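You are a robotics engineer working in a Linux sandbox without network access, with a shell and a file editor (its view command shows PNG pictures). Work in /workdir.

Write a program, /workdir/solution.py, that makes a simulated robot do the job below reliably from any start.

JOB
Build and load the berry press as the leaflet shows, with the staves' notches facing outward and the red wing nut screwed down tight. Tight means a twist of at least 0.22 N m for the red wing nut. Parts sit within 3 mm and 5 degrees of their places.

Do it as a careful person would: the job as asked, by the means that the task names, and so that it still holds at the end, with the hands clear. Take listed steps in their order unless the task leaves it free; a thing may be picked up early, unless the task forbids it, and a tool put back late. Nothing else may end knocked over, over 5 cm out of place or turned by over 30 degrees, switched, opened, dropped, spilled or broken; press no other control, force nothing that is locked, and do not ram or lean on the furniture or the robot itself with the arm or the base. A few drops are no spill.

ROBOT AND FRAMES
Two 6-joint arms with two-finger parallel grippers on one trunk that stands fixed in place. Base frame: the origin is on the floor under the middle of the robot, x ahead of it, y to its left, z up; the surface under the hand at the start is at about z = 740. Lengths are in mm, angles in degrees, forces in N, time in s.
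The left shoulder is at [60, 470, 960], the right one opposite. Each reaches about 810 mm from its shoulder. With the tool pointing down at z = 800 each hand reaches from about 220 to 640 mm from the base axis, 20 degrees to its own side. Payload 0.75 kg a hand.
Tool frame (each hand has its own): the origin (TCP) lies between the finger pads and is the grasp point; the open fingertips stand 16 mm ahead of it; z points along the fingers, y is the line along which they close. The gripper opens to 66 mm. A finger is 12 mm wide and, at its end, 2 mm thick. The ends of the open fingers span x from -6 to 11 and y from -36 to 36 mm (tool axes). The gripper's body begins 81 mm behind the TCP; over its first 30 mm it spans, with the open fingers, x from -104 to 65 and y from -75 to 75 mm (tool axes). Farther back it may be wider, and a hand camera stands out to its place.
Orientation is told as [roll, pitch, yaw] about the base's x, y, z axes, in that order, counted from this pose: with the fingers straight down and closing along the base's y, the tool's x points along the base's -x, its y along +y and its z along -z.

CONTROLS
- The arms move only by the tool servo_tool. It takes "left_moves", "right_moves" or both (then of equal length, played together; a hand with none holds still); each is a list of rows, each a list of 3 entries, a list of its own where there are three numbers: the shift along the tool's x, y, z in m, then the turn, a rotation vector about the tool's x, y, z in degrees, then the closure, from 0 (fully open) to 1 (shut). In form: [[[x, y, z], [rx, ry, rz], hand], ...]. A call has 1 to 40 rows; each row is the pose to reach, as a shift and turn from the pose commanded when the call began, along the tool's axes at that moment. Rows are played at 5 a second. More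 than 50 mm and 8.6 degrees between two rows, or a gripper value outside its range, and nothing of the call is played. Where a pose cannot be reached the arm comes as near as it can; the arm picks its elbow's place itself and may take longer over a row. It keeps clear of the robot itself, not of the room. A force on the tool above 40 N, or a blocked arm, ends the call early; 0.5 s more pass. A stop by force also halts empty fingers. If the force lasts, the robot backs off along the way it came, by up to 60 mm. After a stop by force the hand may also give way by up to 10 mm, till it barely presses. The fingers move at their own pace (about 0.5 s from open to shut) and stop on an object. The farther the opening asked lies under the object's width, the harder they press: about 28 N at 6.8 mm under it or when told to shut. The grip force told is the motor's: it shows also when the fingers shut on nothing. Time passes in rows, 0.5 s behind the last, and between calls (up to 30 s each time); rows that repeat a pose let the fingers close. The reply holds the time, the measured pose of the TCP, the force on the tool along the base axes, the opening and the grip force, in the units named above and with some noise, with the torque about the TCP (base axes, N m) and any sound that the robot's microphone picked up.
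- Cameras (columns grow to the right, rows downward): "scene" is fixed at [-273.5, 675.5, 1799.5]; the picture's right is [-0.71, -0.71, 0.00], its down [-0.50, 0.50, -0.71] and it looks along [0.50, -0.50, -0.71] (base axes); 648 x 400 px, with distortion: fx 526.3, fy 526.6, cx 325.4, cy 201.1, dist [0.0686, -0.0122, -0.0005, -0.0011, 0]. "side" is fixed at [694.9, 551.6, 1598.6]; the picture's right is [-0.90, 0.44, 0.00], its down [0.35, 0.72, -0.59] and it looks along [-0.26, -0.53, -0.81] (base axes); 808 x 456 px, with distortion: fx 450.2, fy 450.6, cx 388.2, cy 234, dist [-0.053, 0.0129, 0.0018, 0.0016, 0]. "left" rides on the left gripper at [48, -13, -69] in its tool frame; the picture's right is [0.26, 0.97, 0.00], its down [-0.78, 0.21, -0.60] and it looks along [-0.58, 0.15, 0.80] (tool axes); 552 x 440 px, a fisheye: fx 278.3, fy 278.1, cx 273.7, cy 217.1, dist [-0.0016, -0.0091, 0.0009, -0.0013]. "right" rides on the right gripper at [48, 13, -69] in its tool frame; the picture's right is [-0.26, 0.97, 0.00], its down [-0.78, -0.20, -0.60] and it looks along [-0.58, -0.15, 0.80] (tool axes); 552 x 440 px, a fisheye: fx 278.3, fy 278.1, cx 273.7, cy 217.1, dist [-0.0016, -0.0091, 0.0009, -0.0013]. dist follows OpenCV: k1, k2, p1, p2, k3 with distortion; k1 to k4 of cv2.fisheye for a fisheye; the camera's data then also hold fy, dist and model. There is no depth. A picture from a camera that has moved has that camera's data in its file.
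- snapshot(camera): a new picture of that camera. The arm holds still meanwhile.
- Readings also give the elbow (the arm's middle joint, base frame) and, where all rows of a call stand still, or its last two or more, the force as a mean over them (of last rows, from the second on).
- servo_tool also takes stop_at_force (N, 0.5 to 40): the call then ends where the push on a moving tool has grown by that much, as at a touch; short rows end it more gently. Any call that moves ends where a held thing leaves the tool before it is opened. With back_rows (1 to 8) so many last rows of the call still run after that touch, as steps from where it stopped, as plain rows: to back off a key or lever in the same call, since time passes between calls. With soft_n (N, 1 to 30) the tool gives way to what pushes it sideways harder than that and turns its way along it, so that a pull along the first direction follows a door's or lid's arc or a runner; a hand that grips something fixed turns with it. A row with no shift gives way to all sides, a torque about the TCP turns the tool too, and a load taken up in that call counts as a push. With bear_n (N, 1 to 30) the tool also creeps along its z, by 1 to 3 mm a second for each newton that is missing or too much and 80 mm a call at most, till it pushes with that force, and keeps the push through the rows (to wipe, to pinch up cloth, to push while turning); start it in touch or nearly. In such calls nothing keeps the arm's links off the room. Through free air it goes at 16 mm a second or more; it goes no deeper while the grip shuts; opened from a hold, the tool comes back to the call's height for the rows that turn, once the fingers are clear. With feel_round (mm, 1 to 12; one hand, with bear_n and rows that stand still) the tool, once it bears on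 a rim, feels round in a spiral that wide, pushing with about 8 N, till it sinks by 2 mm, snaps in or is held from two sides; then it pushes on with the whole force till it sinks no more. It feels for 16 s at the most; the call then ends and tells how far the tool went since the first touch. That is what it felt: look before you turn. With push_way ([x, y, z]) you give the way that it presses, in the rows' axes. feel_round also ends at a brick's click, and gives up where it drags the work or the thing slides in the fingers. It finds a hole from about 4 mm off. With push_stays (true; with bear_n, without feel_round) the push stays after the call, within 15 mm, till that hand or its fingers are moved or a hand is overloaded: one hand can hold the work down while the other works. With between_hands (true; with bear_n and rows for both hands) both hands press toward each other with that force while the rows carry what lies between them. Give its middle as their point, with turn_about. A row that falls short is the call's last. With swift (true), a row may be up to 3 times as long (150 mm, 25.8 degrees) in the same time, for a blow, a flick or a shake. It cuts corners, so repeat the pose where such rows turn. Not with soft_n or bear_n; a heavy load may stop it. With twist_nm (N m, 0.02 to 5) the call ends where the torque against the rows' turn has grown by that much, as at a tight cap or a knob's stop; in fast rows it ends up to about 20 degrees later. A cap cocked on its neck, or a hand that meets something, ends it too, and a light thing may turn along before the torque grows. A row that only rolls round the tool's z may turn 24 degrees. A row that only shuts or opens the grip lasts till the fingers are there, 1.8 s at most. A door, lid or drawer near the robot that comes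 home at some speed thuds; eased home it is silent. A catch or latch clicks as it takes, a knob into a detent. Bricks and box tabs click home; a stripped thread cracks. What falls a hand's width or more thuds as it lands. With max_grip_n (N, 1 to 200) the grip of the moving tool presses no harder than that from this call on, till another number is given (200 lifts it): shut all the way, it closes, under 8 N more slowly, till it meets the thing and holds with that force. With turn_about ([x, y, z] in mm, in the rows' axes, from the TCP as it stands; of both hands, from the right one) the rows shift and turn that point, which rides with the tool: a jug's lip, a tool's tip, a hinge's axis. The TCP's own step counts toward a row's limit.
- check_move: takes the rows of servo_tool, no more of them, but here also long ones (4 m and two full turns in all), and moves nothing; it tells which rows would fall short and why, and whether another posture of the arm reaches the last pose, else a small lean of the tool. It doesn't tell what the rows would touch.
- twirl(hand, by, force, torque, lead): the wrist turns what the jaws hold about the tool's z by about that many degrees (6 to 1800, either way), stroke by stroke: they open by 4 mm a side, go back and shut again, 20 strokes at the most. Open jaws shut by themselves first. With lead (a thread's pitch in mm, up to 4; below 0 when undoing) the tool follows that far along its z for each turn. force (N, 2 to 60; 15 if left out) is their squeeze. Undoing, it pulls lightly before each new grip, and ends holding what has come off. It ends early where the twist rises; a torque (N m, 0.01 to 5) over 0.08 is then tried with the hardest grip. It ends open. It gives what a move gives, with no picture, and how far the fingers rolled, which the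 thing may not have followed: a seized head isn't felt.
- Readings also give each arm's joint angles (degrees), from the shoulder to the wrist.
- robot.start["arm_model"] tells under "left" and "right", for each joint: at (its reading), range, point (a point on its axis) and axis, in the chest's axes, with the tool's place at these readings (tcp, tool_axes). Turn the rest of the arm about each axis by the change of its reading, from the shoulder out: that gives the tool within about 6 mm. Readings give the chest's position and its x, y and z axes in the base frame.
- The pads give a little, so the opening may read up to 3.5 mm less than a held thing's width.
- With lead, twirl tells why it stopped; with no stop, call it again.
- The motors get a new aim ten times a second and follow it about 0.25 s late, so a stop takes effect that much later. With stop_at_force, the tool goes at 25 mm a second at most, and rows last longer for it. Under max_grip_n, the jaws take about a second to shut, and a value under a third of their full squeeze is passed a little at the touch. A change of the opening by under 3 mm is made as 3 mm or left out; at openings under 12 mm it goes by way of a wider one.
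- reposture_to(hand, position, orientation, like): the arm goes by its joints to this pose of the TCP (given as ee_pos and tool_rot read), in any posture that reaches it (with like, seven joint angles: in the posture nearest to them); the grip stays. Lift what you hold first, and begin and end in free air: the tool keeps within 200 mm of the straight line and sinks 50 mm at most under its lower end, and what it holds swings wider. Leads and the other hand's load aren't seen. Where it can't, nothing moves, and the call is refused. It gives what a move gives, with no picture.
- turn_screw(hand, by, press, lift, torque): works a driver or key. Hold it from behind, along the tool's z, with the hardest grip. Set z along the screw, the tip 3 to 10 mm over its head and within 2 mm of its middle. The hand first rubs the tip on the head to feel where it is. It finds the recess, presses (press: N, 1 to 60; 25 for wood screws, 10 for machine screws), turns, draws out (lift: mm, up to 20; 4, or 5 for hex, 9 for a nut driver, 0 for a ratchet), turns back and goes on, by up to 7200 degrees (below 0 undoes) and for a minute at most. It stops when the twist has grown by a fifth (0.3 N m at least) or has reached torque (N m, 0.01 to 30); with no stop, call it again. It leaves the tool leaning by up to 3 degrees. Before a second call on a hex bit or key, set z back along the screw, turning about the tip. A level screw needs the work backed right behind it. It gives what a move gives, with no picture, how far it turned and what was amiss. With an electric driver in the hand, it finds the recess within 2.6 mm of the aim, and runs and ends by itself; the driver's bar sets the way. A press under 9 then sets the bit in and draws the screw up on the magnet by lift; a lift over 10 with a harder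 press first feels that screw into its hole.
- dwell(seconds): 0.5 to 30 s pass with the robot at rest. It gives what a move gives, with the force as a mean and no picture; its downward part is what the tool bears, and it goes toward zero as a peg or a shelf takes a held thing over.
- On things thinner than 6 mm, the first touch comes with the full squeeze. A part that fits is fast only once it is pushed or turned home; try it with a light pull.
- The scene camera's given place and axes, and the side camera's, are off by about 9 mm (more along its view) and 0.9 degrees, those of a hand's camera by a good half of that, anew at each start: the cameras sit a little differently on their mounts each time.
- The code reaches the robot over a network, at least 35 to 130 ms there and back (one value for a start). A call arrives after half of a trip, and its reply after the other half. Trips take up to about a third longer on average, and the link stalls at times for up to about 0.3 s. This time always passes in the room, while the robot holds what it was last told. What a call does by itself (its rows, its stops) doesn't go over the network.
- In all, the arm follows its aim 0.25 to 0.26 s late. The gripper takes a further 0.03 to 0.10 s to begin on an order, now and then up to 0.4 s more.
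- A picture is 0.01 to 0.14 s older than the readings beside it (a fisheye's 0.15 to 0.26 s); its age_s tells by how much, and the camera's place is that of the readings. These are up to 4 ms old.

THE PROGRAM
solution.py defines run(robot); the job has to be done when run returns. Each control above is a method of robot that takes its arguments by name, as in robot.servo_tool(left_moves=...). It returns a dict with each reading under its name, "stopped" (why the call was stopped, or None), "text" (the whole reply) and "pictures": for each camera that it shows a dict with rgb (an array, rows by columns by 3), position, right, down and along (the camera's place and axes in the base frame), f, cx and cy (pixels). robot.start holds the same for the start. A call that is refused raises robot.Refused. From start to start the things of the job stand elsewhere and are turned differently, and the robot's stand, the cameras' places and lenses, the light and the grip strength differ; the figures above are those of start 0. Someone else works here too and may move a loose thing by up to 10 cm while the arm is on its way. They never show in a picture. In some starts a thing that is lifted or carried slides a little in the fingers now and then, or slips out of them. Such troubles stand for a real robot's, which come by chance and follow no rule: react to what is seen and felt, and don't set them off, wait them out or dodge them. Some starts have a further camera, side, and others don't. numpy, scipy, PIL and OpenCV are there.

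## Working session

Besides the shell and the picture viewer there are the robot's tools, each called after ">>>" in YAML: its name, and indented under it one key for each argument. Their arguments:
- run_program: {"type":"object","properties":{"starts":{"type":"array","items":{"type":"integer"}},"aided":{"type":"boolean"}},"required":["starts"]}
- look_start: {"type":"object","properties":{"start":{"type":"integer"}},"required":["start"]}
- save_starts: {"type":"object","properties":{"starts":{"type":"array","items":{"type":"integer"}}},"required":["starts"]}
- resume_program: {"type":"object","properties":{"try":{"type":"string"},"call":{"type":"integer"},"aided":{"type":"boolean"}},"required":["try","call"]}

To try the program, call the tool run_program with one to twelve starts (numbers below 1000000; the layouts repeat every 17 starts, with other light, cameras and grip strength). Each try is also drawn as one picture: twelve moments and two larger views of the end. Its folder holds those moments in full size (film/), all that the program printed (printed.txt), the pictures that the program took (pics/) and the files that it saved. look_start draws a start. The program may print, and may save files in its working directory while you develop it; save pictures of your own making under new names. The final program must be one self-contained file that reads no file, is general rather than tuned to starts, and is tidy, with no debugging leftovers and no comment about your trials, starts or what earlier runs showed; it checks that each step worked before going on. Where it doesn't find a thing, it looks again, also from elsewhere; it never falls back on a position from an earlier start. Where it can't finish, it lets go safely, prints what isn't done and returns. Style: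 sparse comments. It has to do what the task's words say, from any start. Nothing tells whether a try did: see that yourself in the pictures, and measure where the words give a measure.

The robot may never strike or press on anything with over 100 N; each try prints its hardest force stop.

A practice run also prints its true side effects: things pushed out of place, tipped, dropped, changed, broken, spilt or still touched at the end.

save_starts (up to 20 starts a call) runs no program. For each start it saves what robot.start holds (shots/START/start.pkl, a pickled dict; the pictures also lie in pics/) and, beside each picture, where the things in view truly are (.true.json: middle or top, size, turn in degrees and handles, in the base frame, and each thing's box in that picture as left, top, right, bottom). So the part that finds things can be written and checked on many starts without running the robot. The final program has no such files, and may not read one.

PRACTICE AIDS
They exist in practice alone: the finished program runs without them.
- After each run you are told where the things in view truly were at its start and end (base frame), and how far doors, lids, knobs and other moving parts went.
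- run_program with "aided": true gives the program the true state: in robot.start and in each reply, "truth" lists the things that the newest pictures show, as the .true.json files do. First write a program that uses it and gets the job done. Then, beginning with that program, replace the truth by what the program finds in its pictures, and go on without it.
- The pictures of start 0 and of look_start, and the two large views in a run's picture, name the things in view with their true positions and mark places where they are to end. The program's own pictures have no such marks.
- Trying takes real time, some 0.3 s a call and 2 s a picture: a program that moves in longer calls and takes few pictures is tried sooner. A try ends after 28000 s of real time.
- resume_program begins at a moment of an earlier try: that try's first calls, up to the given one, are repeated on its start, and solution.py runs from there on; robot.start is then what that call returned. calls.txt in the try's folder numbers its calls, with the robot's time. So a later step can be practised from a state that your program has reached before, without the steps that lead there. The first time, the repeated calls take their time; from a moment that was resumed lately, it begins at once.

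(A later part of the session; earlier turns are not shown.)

>>> run_program:
  starts: [202,203,204,205,206,207,208,209,210,211]

```text
start 202: the program ran to its end; ended at 1236 s after 760 calls; force stops 0; side effects: none; picture: runs/037_start202/film.png
truly, at the start (base frame, mm): press base middle [403.0, 82.0, 848.0], turned -97.0 degrees; oak stave middle [558.0, 468.0, 795.0], turned -100.0 degrees; oak stave middle [551.0, 424.0, 795.0], turned -100.0 degrees; oak stave middle [543.0, 381.0, 795.0], turned -100.0 degrees; oak stave middle [536.0, 338.0, 795.0], turned -100.0 degrees; oak stave middle [529.0, 294.0, 795.0], turned -100.0 degrees; oak stave middle [617.0, 458.0, 795.0], turned -100.0 degrees; oak stave middle [610.0, 414.0, 795.0], turned -100.0 degrees; oak stave middle [603.0, 371.0, 795.0], turned -100.0 degrees; oak stave middle [595.0, 328.0, 795.0], turned -100.0 degrees; oak stave middle [588.0, 284.0, 795.0], turned -100.0 degrees; green hoop middle [348.0, 427.0, 748.0], turned -87.0 degrees; pulp bag middle [399.0, -123.0, 775.0], turned -93.0 degrees; half board middle [286.0, -281.0, 760.0], turned -82.0 degrees; press block middle [652.0, -106.0, 758.0], turned -173.0 degrees; pulp bag middle [329.0, -120.0, 775.0], turned 87.0 degrees
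truly, at the end (base frame, mm): press base middle [379.0, 103.0, 848.0], turned -97.0 degrees; oak stave middle [399.0, 40.0, 837.0], turned 11.0 degrees; oak stave middle [450.0, 94.0, 837.0], turned 83.0 degrees; oak stave middle [442.0, 133.0, 837.0], turned 119.0 degrees; oak stave middle [361.0, 45.0, 837.0], turned -25.0 degrees; oak stave middle [433.0, 59.0, 837.0], turned 47.0 degrees; oak stave middle [375.0, 164.0, 837.0], turned -169.0 degrees; oak stave middle [325.0, 109.0, 837.0], turned -97.0 degrees; oak stave middle [332.0, 71.0, 837.0], turned -61.0 degrees; oak stave middle [413.0, 159.0, 837.0], turned 155.0 degrees; oak stave middle [341.0, 145.0, 837.0], turned -133.0 degrees; green hoop middle [387.0, 102.0, 875.0], turned -97.0 degrees; pulp bag middle [416.0, 99.0, 821.0], turned -99.0 degrees; half board middle [417.0, 98.0, 872.0], turned -99.0 degrees; press block middle [390.0, 127.0, 884.0], turned -98.0 degrees; pulp bag middle [357.0, 108.0, 821.0], turned 83.0 degrees
The press is built and screwed down.

start 203: the program ran to its end; ended at 1210 s after 739 calls; force stops 0; side effects: none; picture: runs/037_start203/film.png
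truly, at the start (base frame, mm): press base middle [341.0, -31.0, 848.0], turned -89.0 degrees; oak stave middle [484.0, 341.0, 795.0], turned -122.0 degrees; oak stave middle [461.0, 304.0, 795.0], turned -122.0 degrees; oak stave middle [437.0, 266.0, 795.0], turned -122.0 degrees; oak stave middle [414.0, 229.0, 795.0], turned -122.0 degrees; oak stave middle [391.0, 191.0, 795.0], turned -122.0 degrees; oak stave middle [535.0, 310.0, 795.0], turned -122.0 degrees; oak stave middle [512.0, 272.0, 795.0], turned -122.0 degrees; oak stave middle [489.0, 235.0, 795.0], turned -122.0 degrees; oak stave middle [466.0, 197.0, 795.0], turned -122.0 degrees; oak stave middle [442.0, 160.0, 795.0], turned -122.0 degrees; green hoop middle [247.0, 248.0, 748.0], turned -104.0 degrees; pulp bag middle [299.0, -260.0, 775.0], turned -93.0 degrees; half board middle [238.0, -477.0, 760.0], turned -73.0 degrees; press block middle [443.0, -427.0, 758.0], turned 111.0 degrees; pulp bag middle [229.0, -256.0, 775.0], turned 87.0 degrees
truly, at the end (base frame, mm): press base middle [290.0, 41.0, 848.0], turned -89.0 degrees; oak stave middle [319.0, -18.0, 837.0], turned 19.0 degrees; oak stave middle [349.0, 79.0, 837.0], turned 127.0 degrees; oak stave middle [278.0, 101.0, 837.0], turned -161.0 degrees; oak stave middle [249.0, 3.0, 837.0], turned -53.0 degrees; oak stave middle [350.0, 6.0, 837.0], turned 55.0 degrees; oak stave middle [362.0, 43.0, 837.0], turned 91.0 degrees; oak stave middle [317.0, 101.0, 837.0], turned 164.0 degrees; oak stave middle [247.0, 77.0, 837.0], turned -124.0 degrees; oak stave middle [236.0, 40.0, 837.0], turned -88.0 degrees; oak stave middle [281.0, -19.0, 837.0], turned -16.0 degrees; green hoop middle [299.0, 42.0, 875.0], turned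 -89.0 degrees; pulp bag middle [327.0, 42.0, 821.0], turned -89.0 degrees; half board middle [326.0, 41.0, 872.0], turned -89.0 degrees; press block middle [300.0, 17.0, 884.0], turned 92.0 degrees; pulp bag middle [269.0, 41.0, 821.0], turned 91.0 degrees
The press is built and screwed down.

start 204: the program ran to its end; ended at 1335 s after 817 calls; force stops 1, the hardest at 40 N; side effects: none; picture: runs/037_start204/film.png
truly, at the start (base frame, mm): press base middle [372.0, 18.0, 848.0], turned -84.0 degrees; oak stave middle [458.0, 373.0, 795.0], turned -63.0 degrees; oak stave middle [479.0, 334.0, 795.0], turned -63.0 degrees; oak stave middle [499.0, 295.0, 795.0], turned -63.0 degrees; oak stave middle [519.0, 255.0, 795.0], turned -63.0 degrees; oak stave middle [539.0, 216.0, 795.0], turned -63.0 degrees; oak stave middle [512.0, 400.0, 795.0], turned -63.0 degrees; oak stave middle [532.0, 361.0, 795.0], turned -63.0 degrees; oak stave middle [552.0, 322.0, 795.0], turned -63.0 degrees; oak stave middle [572.0, 283.0, 795.0], turned -63.0 degrees; oak stave middle [592.0, 244.0, 795.0], turned -63.0 degrees; green hoop middle [291.0, 272.0, 748.0], turned -82.0 degrees; pulp bag middle [336.0, -188.0, 775.0], turned -89.0 degrees; half board middle [301.0, -461.0, 760.0], turned -73.0 degrees; press block middle [383.0, -319.0, 758.0], turned 79.0 degrees; pulp bag middle [266.0, -189.0, 775.0], turned 91.0 degrees
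truly, at the end (base frame, mm): press base middle [322.0, 66.0, 848.0], turned -83.0 degrees; oak stave middle [356.0, 10.0, 837.0], turned 25.0 degrees; oak stave middle [268.0, 59.0, 837.0], turned -82.0 degrees; oak stave middle [285.0, 24.0, 837.0], turned -46.0 degrees; oak stave middle [318.0, 5.0, 837.0], turned -10.0 degrees; oak stave middle [385.0, 36.0, 837.0], turned 61.0 degrees; oak stave middle [393.0, 74.0, 837.0], turned 97.0 degrees; oak stave middle [376.0, 109.0, 837.0], turned 134.0 degrees; oak stave middle [342.0, 128.0, 837.0], turned 168.0 degrees; oak stave middle [275.0, 97.0, 837.0], turned -118.0 degrees; oak stave middle [304.0, 124.0, 837.0], turned -154.0 degrees; green hoop middle [331.0, 69.0, 875.0], turned -83.0 degrees; pulp bag middle [300.0, 62.0, 821.0], turned 97.0 degrees; half board middle [303.0, 65.0, 872.0], turned 97.0 degrees; press block middle [334.0, 42.0, 884.0], turned -84.0 degrees; pulp bag middle [360.0, 70.0, 821.0], turned -83.0 degrees
The press is built and screwed down.

start 205: the program ran to its end; ended at 1616 s after 984 calls; force stops 0; side effects: none; picture: runs/037_start205/film.png
truly, at the start (base frame, mm): press base middle [545.0, 54.0, 848.0], turned -100.0 degrees; oak stave middle [613.0, 442.0, 795.0], turned -110.0 degrees; oak stave middle [598.0, 400.0, 795.0], turned -110.0 degrees; oak stave middle [583.0, 359.0, 795.0], turned -110.0 degrees; oak stave middle [569.0, 317.0, 795.0], turned -110.0 degrees; oak stave middle [554.0, 276.0, 795.0], turned -110.0 degrees; oak stave middle [669.0, 421.0, 795.0], turned -110.0 degrees; oak stave middle [655.0, 380.0, 795.0], turned -110.0 degrees; oak stave middle [640.0, 339.0, 795.0], turned -110.0 degrees; oak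 stave middle [625.0, 297.0, 795.0], turned -110.0 degrees; oak stave middle [610.0, 256.0, 795.0], turned -110.0 degrees; green hoop middle [414.0, 346.0, 748.0], turned 104.0 degrees; pulp bag middle [446.0, -154.0, 775.0], turned -82.0 degrees; half board middle [366.0, -307.0, 760.0], turned -89.0 degrees; press block middle [603.0, -326.0, 758.0], turned 108.0 degrees; pulp bag middle [377.0, -164.0, 775.0], turned 98.0 degrees
truly, at the end (base frame, mm): press base middle [404.0, 133.0, 848.0], turned -98.0 degrees; oak stave middle [367.0, 176.0, 837.0], turned -135.0 degrees; oak stave middle [350.0, 141.0, 837.0], turned -98.0 degrees; oak stave middle [440.0, 189.0, 837.0], turned 154.0 degrees; oak stave middle [402.0, 194.0, 837.0], turned -170.0 degrees; oak stave middle [356.0, 102.0, 837.0], turned -62.0 degrees; oak stave middle [384.0, 75.0, 837.0], turned -26.0 degrees; oak stave middle [468.0, 161.0, 837.0], turned 118.0 degrees; oak stave middle [423.0, 70.0, 837.0], turned 10.0 degrees; oak stave middle [475.0, 122.0, 837.0], turned 81.0 degrees; oak stave middle [457.0, 87.0, 837.0], turned 46.0 degrees; green hoop middle [412.0, 132.0, 875.0], turned 81.0 degrees; pulp bag middle [383.0, 136.0, 821.0], turned 78.0 degrees; half board middle [441.0, 128.0, 872.0], turned -99.0 degrees; press block middle [416.0, 157.0, 884.0], turned -98.0 degrees; pulp bag middle [439.0, 127.0, 821.0], turned -98.0 degrees
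The press is built and screwed down.

start 206: the program ran to its end; ended at 1336 s after 822 calls; force stops 1, the hardest at 40 N; side effects: none; picture: runs/037_start206/film.png
truly, at the start (base frame, mm): press base middle [453.0, 164.0, 848.0], turned -84.0 degrees; oak stave middle [494.0, 549.0, 795.0], turned -91.0 degrees; oak stave middle [493.0, 505.0, 795.0], turned -91.0 degrees; oak stave middle [492.0, 461.0, 795.0], turned -91.0 degrees; oak stave middle [491.0, 417.0, 795.0], turned -91.0 degrees; oak stave middle [490.0, 373.0, 795.0], turned -91.0 degrees; oak stave middle [554.0, 548.0, 795.0], turned -91.0 degrees; oak stave middle [553.0, 504.0, 795.0], turned -91.0 degrees; oak stave middle [552.0, 460.0, 795.0], turned -91.0 degrees; oak stave middle [551.0, 416.0, 795.0], turned -91.0 degrees; oak stave middle [550.0, 372.0, 795.0], turned -91.0 degrees; green hoop middle [336.0, 445.0, 748.0], turned -89.0 degrees; pulp bag middle [336.0, -64.0, 775.0], turned -104.0 degrees; half board middle [371.0, -217.0, 760.0], turned -83.0 degrees; press block middle [484.0, 3.0, 758.0], turned 132.0 degrees; pulp bag middle [268.0, -47.0, 775.0], turned 76.0 degrees
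truly, at the end (base frame, mm): press base middle [441.0, 173.0, 848.0], turned -83.0 degrees; oak stave middle [476.0, 116.0, 837.0], turned 25.0 degrees; oak stave middle [495.0, 217.0, 837.0], turned 133.0 degrees; oak stave middle [423.0, 231.0, 837.0], turned -156.0 degrees; oak stave middle [403.0, 131.0, 837.0], turned -47.0 degrees; oak stave middle [504.0, 143.0, 837.0], turned 61.0 degrees; oak stave middle [511.0, 181.0, 837.0], turned 97.0 degrees; oak stave middle [462.0, 235.0, 837.0], turned 170.0 degrees; oak stave middle [394.0, 204.0, 837.0], turned -119.0 degrees; oak stave middle [387.0, 166.0, 837.0], turned -83.0 degrees; oak stave middle [437.0, 112.0, 837.0], turned -11.0 degrees; green hoop middle [449.0, 173.0, 875.0], turned -83.0 degrees; pulp bag middle [479.0, 178.0, 821.0], turned -84.0 degrees; half board middle [476.0, 176.0, 872.0], turned -83.0 degrees; press block middle [451.0, 149.0, 884.0], turned 96.0 degrees; pulp bag middle [420.0, 171.0, 821.0], turned 96.0 degrees
The press is built and screwed down.

start 207: the program ran to its end; ended at 1251 s after 757 calls; force stops 0; side effects: none; picture: runs/037_start207/film.png
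truly, at the start (base frame, mm): press base middle [378.0, -57.0, 848.0], turned -89.0 degrees; oak stave middle [531.0, 282.0, 795.0], turned -90.0 degrees; oak stave middle [531.0, 238.0, 795.0], turned -90.0 degrees; oak stave middle [531.0, 194.0, 795.0], turned -90.0 degrees; oak stave middle [531.0, 150.0, 795.0], turned -90.0 degrees; oak stave middle [531.0, 106.0, 795.0], turned -90.0 degrees; oak stave middle [591.0, 282.0, 795.0], turned -90.0 degrees; oak stave middle [591.0, 238.0, 795.0], turned -90.0 degrees; oak stave middle [591.0, 194.0, 795.0], turned -90.0 degrees; oak stave middle [591.0, 150.0, 795.0], turned -90.0 degrees; oak stave middle [591.0, 106.0, 795.0], turned -90.0 degrees; green hoop middle [372.0, 237.0, 748.0], turned -99.0 degrees; pulp bag middle [423.0, -265.0, 775.0], turned -85.0 degrees; half board middle [264.0, -538.0, 760.0], turned 87.0 degrees; press block middle [590.0, -11.0, 758.0], turned 23.0 degrees; pulp bag middle [353.0, -271.0, 775.0], turned 95.0 degrees
truly, at the end (base frame, mm): press base middle [310.0, 55.0, 848.0], turned -87.0 degrees; oak stave middle [341.0, -3.0, 837.0], turned 20.0 degrees; oak stave middle [371.0, 21.0, 837.0], turned 57.0 degrees; oak stave middle [302.0, -4.0, 837.0], turned -15.0 degrees; oak stave middle [270.0, 17.0, 837.0], turned -51.0 degrees; oak stave middle [256.0, 53.0, 837.0], turned -87.0 degrees; oak stave middle [382.0, 58.0, 837.0], turned 93.0 degrees; oak stave middle [368.0, 95.0, 837.0], turned 129.0 degrees; oak stave middle [336.0, 115.0, 838.0], turned 166.0 degrees; oak stave middle [266.0, 90.0, 837.0], turned -122.0 degrees; oak stave middle [296.0, 114.0, 837.0], turned -161.0 degrees; green hoop middle [319.0, 57.0, 875.0], turned 92.0 degrees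; pulp bag middle [288.0, 53.0, 821.0], turned 94.0 degrees; half board middle [291.0, 55.0, 872.0], turned 92.0 degrees; press block middle [318.0, 81.0, 884.0], turned 93.0 degrees; pulp bag middle [348.0, 59.0, 821.0], turned -87.0 degrees
The press is built and screwed down.

start 208: the program ran to its end; ended at 1264 s after 778 calls; force stops 0; side effects: none; picture: runs/037_start208/film.png
truly, at the start (base frame, mm): press base middle [475.0, 123.0, 848.0], turned -82.0 degrees; oak stave middle [488.0, 487.0, 795.0], turned -75.0 degrees; oak stave middle [499.0, 445.0, 795.0], turned -75.0 degrees; oak stave middle [511.0, 402.0, 795.0], turned -75.0 degrees; oak stave middle [522.0, 360.0, 795.0], turned -75.0 degrees; oak stave middle [533.0, 317.0, 795.0], turned -75.0 degrees; oak stave middle [546.0, 503.0, 795.0], turned -75.0 degrees; oak stave middle [557.0, 460.0, 795.0], turned -75.0 degrees; oak stave middle [568.0, 418.0, 795.0], turned -75.0 degrees; oak stave middle [580.0, 375.0, 795.0], turned -75.0 degrees; oak stave middle [591.0, 333.0, 795.0], turned -75.0 degrees; green hoop middle [347.0, 362.0, 748.0], turned -93.0 degrees; pulp bag middle [401.0, -84.0, 775.0], turned -80.0 degrees; half board middle [383.0, -263.0, 760.0], turned 153.0 degrees; press block middle [551.0, -87.0, 758.0], turned 150.0 degrees; pulp bag middle [332.0, -97.0, 775.0], turned 100.0 degrees
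truly, at the end (base frame, mm): press base middle [428.0, 157.0, 848.0], turned -82.0 degrees; oak stave middle [483.0, 202.0, 837.0], turned 133.0 degrees; oak stave middle [409.0, 216.0, 837.0], turned -154.0 degrees; oak stave middle [374.0, 150.0, 837.0], turned -82.0 degrees; oak stave middle [425.0, 97.0, 837.0], turned -10.0 degrees; oak stave middle [492.0, 129.0, 837.0], turned 62.0 degrees; oak stave middle [499.0, 167.0, 837.0], turned 97.0 degrees; oak stave middle [448.0, 220.0, 837.0], turned 169.0 degrees; oak stave middle [381.0, 188.0, 837.0], turned -118.0 degrees; oak stave middle [391.0, 115.0, 837.0], turned -46.0 degrees; oak stave middle [464.0, 102.0, 837.0], turned 26.0 degrees; green hoop middle [436.0, 158.0, 875.0], turned -83.0 degrees; pulp bag middle [467.0, 164.0, 821.0], turned -82.0 degrees; half board middle [463.0, 162.0, 872.0], turned -83.0 degrees; press block middle [440.0, 133.0, 884.0], turned 98.0 degrees; pulp bag middle [407.0, 156.0, 821.0], turned 98.0 degrees
The press is built and screwed down.

start 209: the program ran to its end; ended at 1347 s after 844 calls; force stops 0; side effects: none; picture: runs/037_start209/film.png
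truly, at the start (base frame, mm): press base middle [369.0, 162.0, 848.0], turned -94.0 degrees; oak stave middle [454.0, 512.0, 795.0], turned -86.0 degrees; oak stave middle [457.0, 468.0, 795.0], turned -86.0 degrees; oak stave middle [460.0, 424.0, 795.0], turned -86.0 degrees; oak stave middle [463.0, 380.0, 795.0], turned -86.0 degrees; oak stave middle [467.0, 336.0, 795.0], turned -86.0 degrees; oak stave middle [514.0, 516.0, 795.0], turned -86.0 degrees; oak stave middle [517.0, 472.0, 795.0], turned -86.0 degrees; oak stave middle [520.0, 429.0, 795.0], turned -86.0 degrees; oak stave middle [523.0, 385.0, 795.0], turned -86.0 degrees; oak stave middle [527.0, 341.0, 795.0], turned -86.0 degrees; green hoop middle [336.0, 388.0, 748.0], turned 88.0 degrees; pulp bag middle [349.0, -34.0, 775.0], turned -85.0 degrees; half board middle [244.0, -195.0, 760.0], turned -78.0 degrees; press block middle [508.0, -83.0, 758.0], turned 112.0 degrees; pulp bag middle [279.0, -39.0, 775.0], turned 95.0 degrees
truly, at the end (base frame, mm): press base middle [369.0, 162.0, 848.0], turned -94.0 degrees; oak stave middle [440.0, 157.0, 837.0], turned 86.0 degrees; oak stave middle [362.0, 223.0, 837.0], turned -167.0 degrees; oak stave middle [314.0, 166.0, 837.0], turned -96.0 degrees; oak stave middle [353.0, 103.0, 837.0], turned -22.0 degrees; oak stave middle [425.0, 121.0, 837.0], turned 50.0 degrees; oak stave middle [430.0, 194.0, 837.0], turned 122.0 degrees; oak stave middle [401.0, 220.0, 837.0], turned 158.0 degrees; oak stave middle [329.0, 201.0, 837.0], turned -130.0 degrees; oak stave middle [324.0, 128.0, 837.0], turned -58.0 degrees; oak stave middle [392.0, 100.0, 837.0], turned 14.0 degrees; green hoop middle [376.0, 161.0, 875.0], turned 86.0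 degrees; pulp bag middle [407.0, 158.0, 821.0], turned -94.0 degrees; half board middle [351.0, 164.0, 872.0], turned 86.0 degrees; press block middle [379.0, 186.0, 884.0], turned -94.0 degrees; pulp bag middle [347.0, 164.0, 821.0], turned 86.0 degrees
The press is built and screwed down.

start 210: the program ran to its end; ended at 1220 s after 741 calls; force stops 0; side effects: none; picture: runs/037_start210/film.png
truly, at the start (base frame, mm): press base middle [411.0, 52.0, 848.0], turned -108.0 degrees; oak stave middle [501.0, 445.0, 795.0], turned -94.0 degrees; oak stave middle [498.0, 401.0, 795.0], turned -94.0 degrees; oak stave middle [496.0, 358.0, 795.0], turned -94.0 degrees; oak stave middle [493.0, 314.0, 795.0], turned -94.0 degrees; oak stave middle [490.0, 270.0, 795.0], turned -94.0 degrees; oak stave middle [561.0, 442.0, 795.0], turned -94.0 degrees; oak stave middle [558.0, 398.0, 795.0], turned -94.0 degrees; oak stave middle [555.0, 354.0, 795.0], turned -94.0 degrees; oak stave middle [553.0, 310.0, 795.0], turned -94.0 degrees; oak stave middle [550.0, 266.0, 795.0], turned -94.0 degrees; green hoop middle [351.0, 320.0, 748.0], turned -107.0 degrees; pulp bag middle [337.0, -167.0, 775.0], turned -87.0 degrees; half board middle [494.0, -262.0, 760.0], turned -176.0 degrees; press block middle [496.0, -126.0, 758.0], turned -130.0 degrees; pulp bag middle [267.0, -171.0, 775.0], turned 93.0 degrees
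truly, at the end (base frame, mm): press base middle [361.0, 99.0, 848.0], turned -106.0 degrees; oak stave middle [430.0, 79.0, 837.0], turned 74.0 degrees; oak stave middle [367.0, 160.0, 837.0], turned -179.0 degrees; oak stave middle [309.0, 115.0, 837.0], turned -107.0 degrees; oak stave middle [334.0, 45.0, 837.0], turned -34.0 degrees; oak stave middle [408.0, 47.0, 837.0], turned 37.0 degrees; oak stave middle [429.0, 118.0, 837.0], turned 110.0 degrees; oak stave middle [405.0, 149.0, 837.0], turned 146.0 degrees; oak stave middle [331.0, 147.0, 837.0], turned -141.0 degrees; oak stave middle [310.0, 76.0, 837.0], turned -70.0 degrees; oak stave middle [371.0, 34.0, 837.0], turned 1.0 degrees; green hoop middle [369.0, 98.0, 875.0], turned -106.0 degrees; pulp bag middle [341.0, 105.0, 821.0], turned 73.0 degrees; half board middle [396.0, 89.0, 872.0], turned -107.0 degrees; press block middle [364.0, 75.0, 884.0], turned -107.0 degrees; pulp bag middle [397.0, 87.0, 821.0], turned -106.0 degrees
The press is built and screwed down.

start 211: the program ran to its end; ended at 1298 s after 783 calls; force stops 0; side effects: none; picture: runs/037_start211/film.png
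truly, at the start (base frame, mm): press base middle [329.0, -51.0, 848.0], turned -78.0 degrees; oak stave middle [448.0, 342.0, 795.0], turned -92.0 degrees; oak stave middle [446.0, 298.0, 795.0], turned -92.0 degrees; oak stave middle [445.0, 254.0, 795.0], turned -92.0 degrees; oak stave middle [443.0, 210.0, 795.0], turned -92.0 degrees; oak stave middle [441.0, 166.0, 795.0], turned -92.0 degrees; oak stave middle [508.0, 339.0, 795.0], turned -92.0 degrees; oak stave middle [506.0, 295.0, 795.0], turned -92.0 degrees; oak stave middle [505.0, 251.0, 795.0], turned -92.0 degrees; oak stave middle [503.0, 207.0, 795.0], turned -92.0 degrees; oak stave middle [501.0, 163.0, 795.0], turned -92.0 degrees; green hoop middle [252.0, 192.0, 748.0], turned -77.0 degrees; pulp bag middle [294.0, -299.0, 775.0], turned -107.0 degrees; half board middle [421.0, -509.0, 760.0], turned -7.0 degrees; press block middle [531.0, -9.0, 758.0], turned 172.0 degrees; pulp bag middle [227.0, -279.0, 775.0], turned 73.0 degrees
truly, at the end (base frame, mm): press base middle [292.0, 37.0, 848.0], turned -79.0 degrees; oak stave middle [362.0, 50.0, 837.0], turned 100.0 degrees; oak stave middle [308.0, 101.0, 837.0], turned 173.0 degrees; oak stave middle [243.0, 66.0, 837.0], turned -115.0 degrees; oak stave middle [257.0, -7.0, 837.0], turned -43.0 degrees; oak stave middle [331.0, -16.0, 837.0], turned 29.0 degrees; oak stave middle [292.0, -24.0, 837.0], turned -7.0 degrees; oak stave middle [343.0, 85.0, 837.0], turned 137.0 degrees; oak stave middle [269.0, 94.0, 837.0], turned -152.0 degrees; oak stave middle [238.0, 27.0, 837.0], turned -79.0 degrees; oak stave middle [357.0, 12.0, 837.0], turned 65.0 degrees; green hoop middle [301.0, 38.0, 875.0], turned -79.0 degrees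; pulp bag middle [272.0, 33.0, 821.0], turned 101.0 degrees; half board middle [328.0, 45.0, 872.0], turned -79.0 degrees; press block middle [296.0, 62.0, 884.0], turned 100.0 degrees; pulp bag middle [328.0, 44.0, 821.0], turned -79.0 degrees
The press is built and screwed down.
```

```bash
cd /workdir; python3 dev/dg.py 037 2>&1 | head -120
```

```text
start202 strokes 13 hoop:amiss@356 block:amiss@528 block:amiss@528 block:amiss@553 :real1827@760 
start203 strokes 13 bag:amiss@111 stave:snag@229 stave:tries26(0.43)@336 hoop:amiss@376 :real1846@739 
start204 strokes 13 :STOP(force)@55 bag:amiss@118 stave:tries7(0.43)@196 hoop:LOST-hoop@345 hoop:STOP(left)@354 hoop:DROP@354 hoop:LOST-hoop@358 hoop:amiss@393 block:amiss@530 block:amiss@552 :real1930@817 
start205 strokes 14 :STOP(left)@74 hoop:amiss@469 plate:STOP(left)@688 plate:DROP@688 plate:LOST-plate@692 :real2148@984 
start206 strokes 14 :STOP(force)@53 bag:amiss@97 hoop:amiss@374 :real1831@822 
start207 strokes 13 bag:amiss@126 stave:tries26(0.40)@204 stave:tries26(0.42)@212 stave:tries26(0.41)@290 stave:regrip@317 stave:tries26(0.40)@341 stave:tries4(0.43)@344 stave:snag@345 stave:tries26(0.39)@348 hoop:amiss@376 nut:snag@574 nut:snag@583 :real1903@757 
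start208 strokes 14 hoop:amiss@316 :real1771@778 
start209 strokes 14 hoop:amiss@336 block:amiss@513 :real1901@844 
start210 strokes 13 hoop:amiss@345 hoop:amiss@375 :real1810@741 
start211 strokes 13 bag:amiss@94 bag:amiss@138 hoop:amiss@387 block:amiss@545 block:amiss@574 nut:snag@623 :real1876@783 
```

```bash
cd /workdir; cat build.py; cat dev/judge.py; ls; ls src dev; wc -l src/*.py
```

```text
"""build.py [final | RUN CALL] [extra.py]"""
import sys,glob,re
src=''.join(open(f).read() for f in sorted(glob.glob('/workdir/src/*.py'))); a=sys.argv[1:]
if a[:1]==['final']:
    src=''.join(l for l in src.splitlines(True) if not l.rstrip().endswith('#D'))
else:
    if a and a[-1].endswith('.py'): src+='\n'+open(a.pop()).read()
    h=open('/workdir/dev/harness.py').read()
    if a: h=h.replace('RESUME = None','RESUME = %r'%('%s/ck/%s.pkl'%(glob.glob('/workdir/runs/%s*'%a[0])[0],a[1])))
    src+=h
compile(src,'solution.py','exec'); open('/workdir/solution.py','w').write(src); print(src.count('\n'),'lines')
"""judge.py < lines 'start | base x y yaw | 10 staves x y | hoop x y z yaw | bag | board | block | bag'"""
import sys, numpy as np
def w(a,p): return (a+p/2)%p-p/2
for l in sys.stdin:
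    if not l.strip(): continue
    n,*F=l.split('|'); F=[np.array(f.split(),float) for f in F]; b,S=F[0],F[1].reshape(-1,2); c=S.mean(0)
    Y=c-b[:2]; yaw=b[2]+np.mean([w(np.degrees(np.arctan2(*(s-c)[::-1]))-90-b[2],36) for s in S]); a=np.radians(yaw); R=np.array([[np.cos(a),np.sin(a)],[-np.sin(a),np.cos(a)]])
    r=np.linalg.norm(S-c,axis=1); out='%s r %.1f-%.1f'%(n,r.min(),r.max()); worst=0
    for name,f,(x,y) in zip('hoop bag board block bag'.split(),F[2:],[(0,0),(0,29.5),(0,27.5),(24,0),(0,29.5)]):
        p=R@(f[:2]-c); d=min(np.hypot(p[0]-s*x,p[1]-s*y) for s in(1,-1)); worst=max(worst,d); out+=' | %s %.1f z%d %.0f°'%(name,d,f[2],w(f[3]-yaw,180))
    print(out,' worst %.1f'%worst)
build.py
dev
lg
pics
runs
shots
solution.py
src
start0
tmp
dev:
an1.py
an2.py
ax.py
b1.py
b2.py
b3.py
b4.py
bagfit.py
bagtrack.py
base.pkl
base1.py
base2.py
bg.py
bias.py
bias2.py
bias3.py
bias4.py
bias5.py
bias6.py
bt.py
c1.py
c2.py
cal1.pkl
cal1.py
cal2.py
calrun.py
cam.py
cl.py
crops.py
cx.py
cx2.py
d1.py
d2.py
d3.py
data.py
dg.py
dr.py
drop.py
e1.py
ed.py
endstat.py
endstat2.py
f1.py
f2.py
f3.py
fp.py
fp2.py
g1.py
g2.py
g3.py
g4.py
g5.py
g6.py
g7.py
gs.py
gx.py
h1.py
h2.py
harness.py
hg.py
hl.py
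ht.py
ins.py
jl.py
judge.py
lagstat.py
lay.py
lean.py
lean2.py
lib0.py
m1.py
m2.py
m3.py
mkins.py
mkviews.py
mont.py
names.py
ov.py
p3.py
parts1.py
parts2.py
pb.py
pc.py
pick1.py
plantest.py
pm.py
pt2.py
pv.py
px.py
qq.py
r1.py
rec.py
rect.py
replay.py
rk.py
rt.py
s1.py
s2.py
s3.py
s4.py
s5.py
sfit.py
shapefit.py
sk.py
sk2.py
sk3.py
sn.py
st.py
st1.py
sv.pkl
sv.py
sv2.py
sv3.py
svl.py
t.py
t1.py
t2.py
t3.py
t4.py
t66.py
tools.py
top.py
tt.py
w1.py
w2.py

src:
10_geom.py
15_kin.py
18_shape.py
20_shapes.py
22_base.py
24_parts.py
30_view.py
32_colours.py
35_fit.py
37_find.py
38_calib.py
39_seek.py
40_arm.py
45_plan.py
50_bench.py
55_planner.py
60_hands.py
70_job.py
    99 src/10_geom.py
    41 src/15_kin.py
   136 src/18_shape.py
    46 src/20_shapes.py
    30 src/22_base.py
   103 src/24_parts.py
    37 src/30_view.py
    38 src/32_colours.py
   163 src/35_fit.py
   134 src/37_find.py
    44 src/38_calib.py
    90 src/39_seek.py
   192 src/40_arm.py
   234 src/45_plan.py
   387 src/50_bench.py
   259 src/55_planner.py
   305 src/60_hands.py
   242 src/70_job.py
  2580 total
```

```bash
cd /workdir; ls runs | tail -14; ls runs/037* | head -40; cat lg
```

```text
036_start96
036_start97
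036_start98
036_start99
037_start202
037_start203
037_start204
037_start205
037_start206
037_start207
037_start208
037_start209
037_start210
037_start211
runs/037_start202:
calls.txt
ck
film
film.png
log.txt
ov
pics
printed.txt
rec.pkl
solution.py

runs/037_start203:
calls.txt
ck
film
film.png
log.txt
ov
pics
printed.txt
rec.pkl
solution.py

runs/037_start204:
calls.txt
ck
film
film.png
log.txt
ov
pics
printed.txt
rec.pkl
solution.py

runs/037_start205:
calls.txt
ck
film
#!/bin/bash
# lg RUN [pattern] : compact log
f=$(ls -d /workdir/runs/$1* | head -1)/log.txt
grep -v '^left_\|^rig\|^  ' $f | grep -E "${2:-.}" | sed -E 's/ +/ /g; s/\[ /[/g; s/ \]/]/g; s/-0\.([] ])/0\1/g; s/\.([] ])/\1/g' | cut -c1-${W:-150}
```

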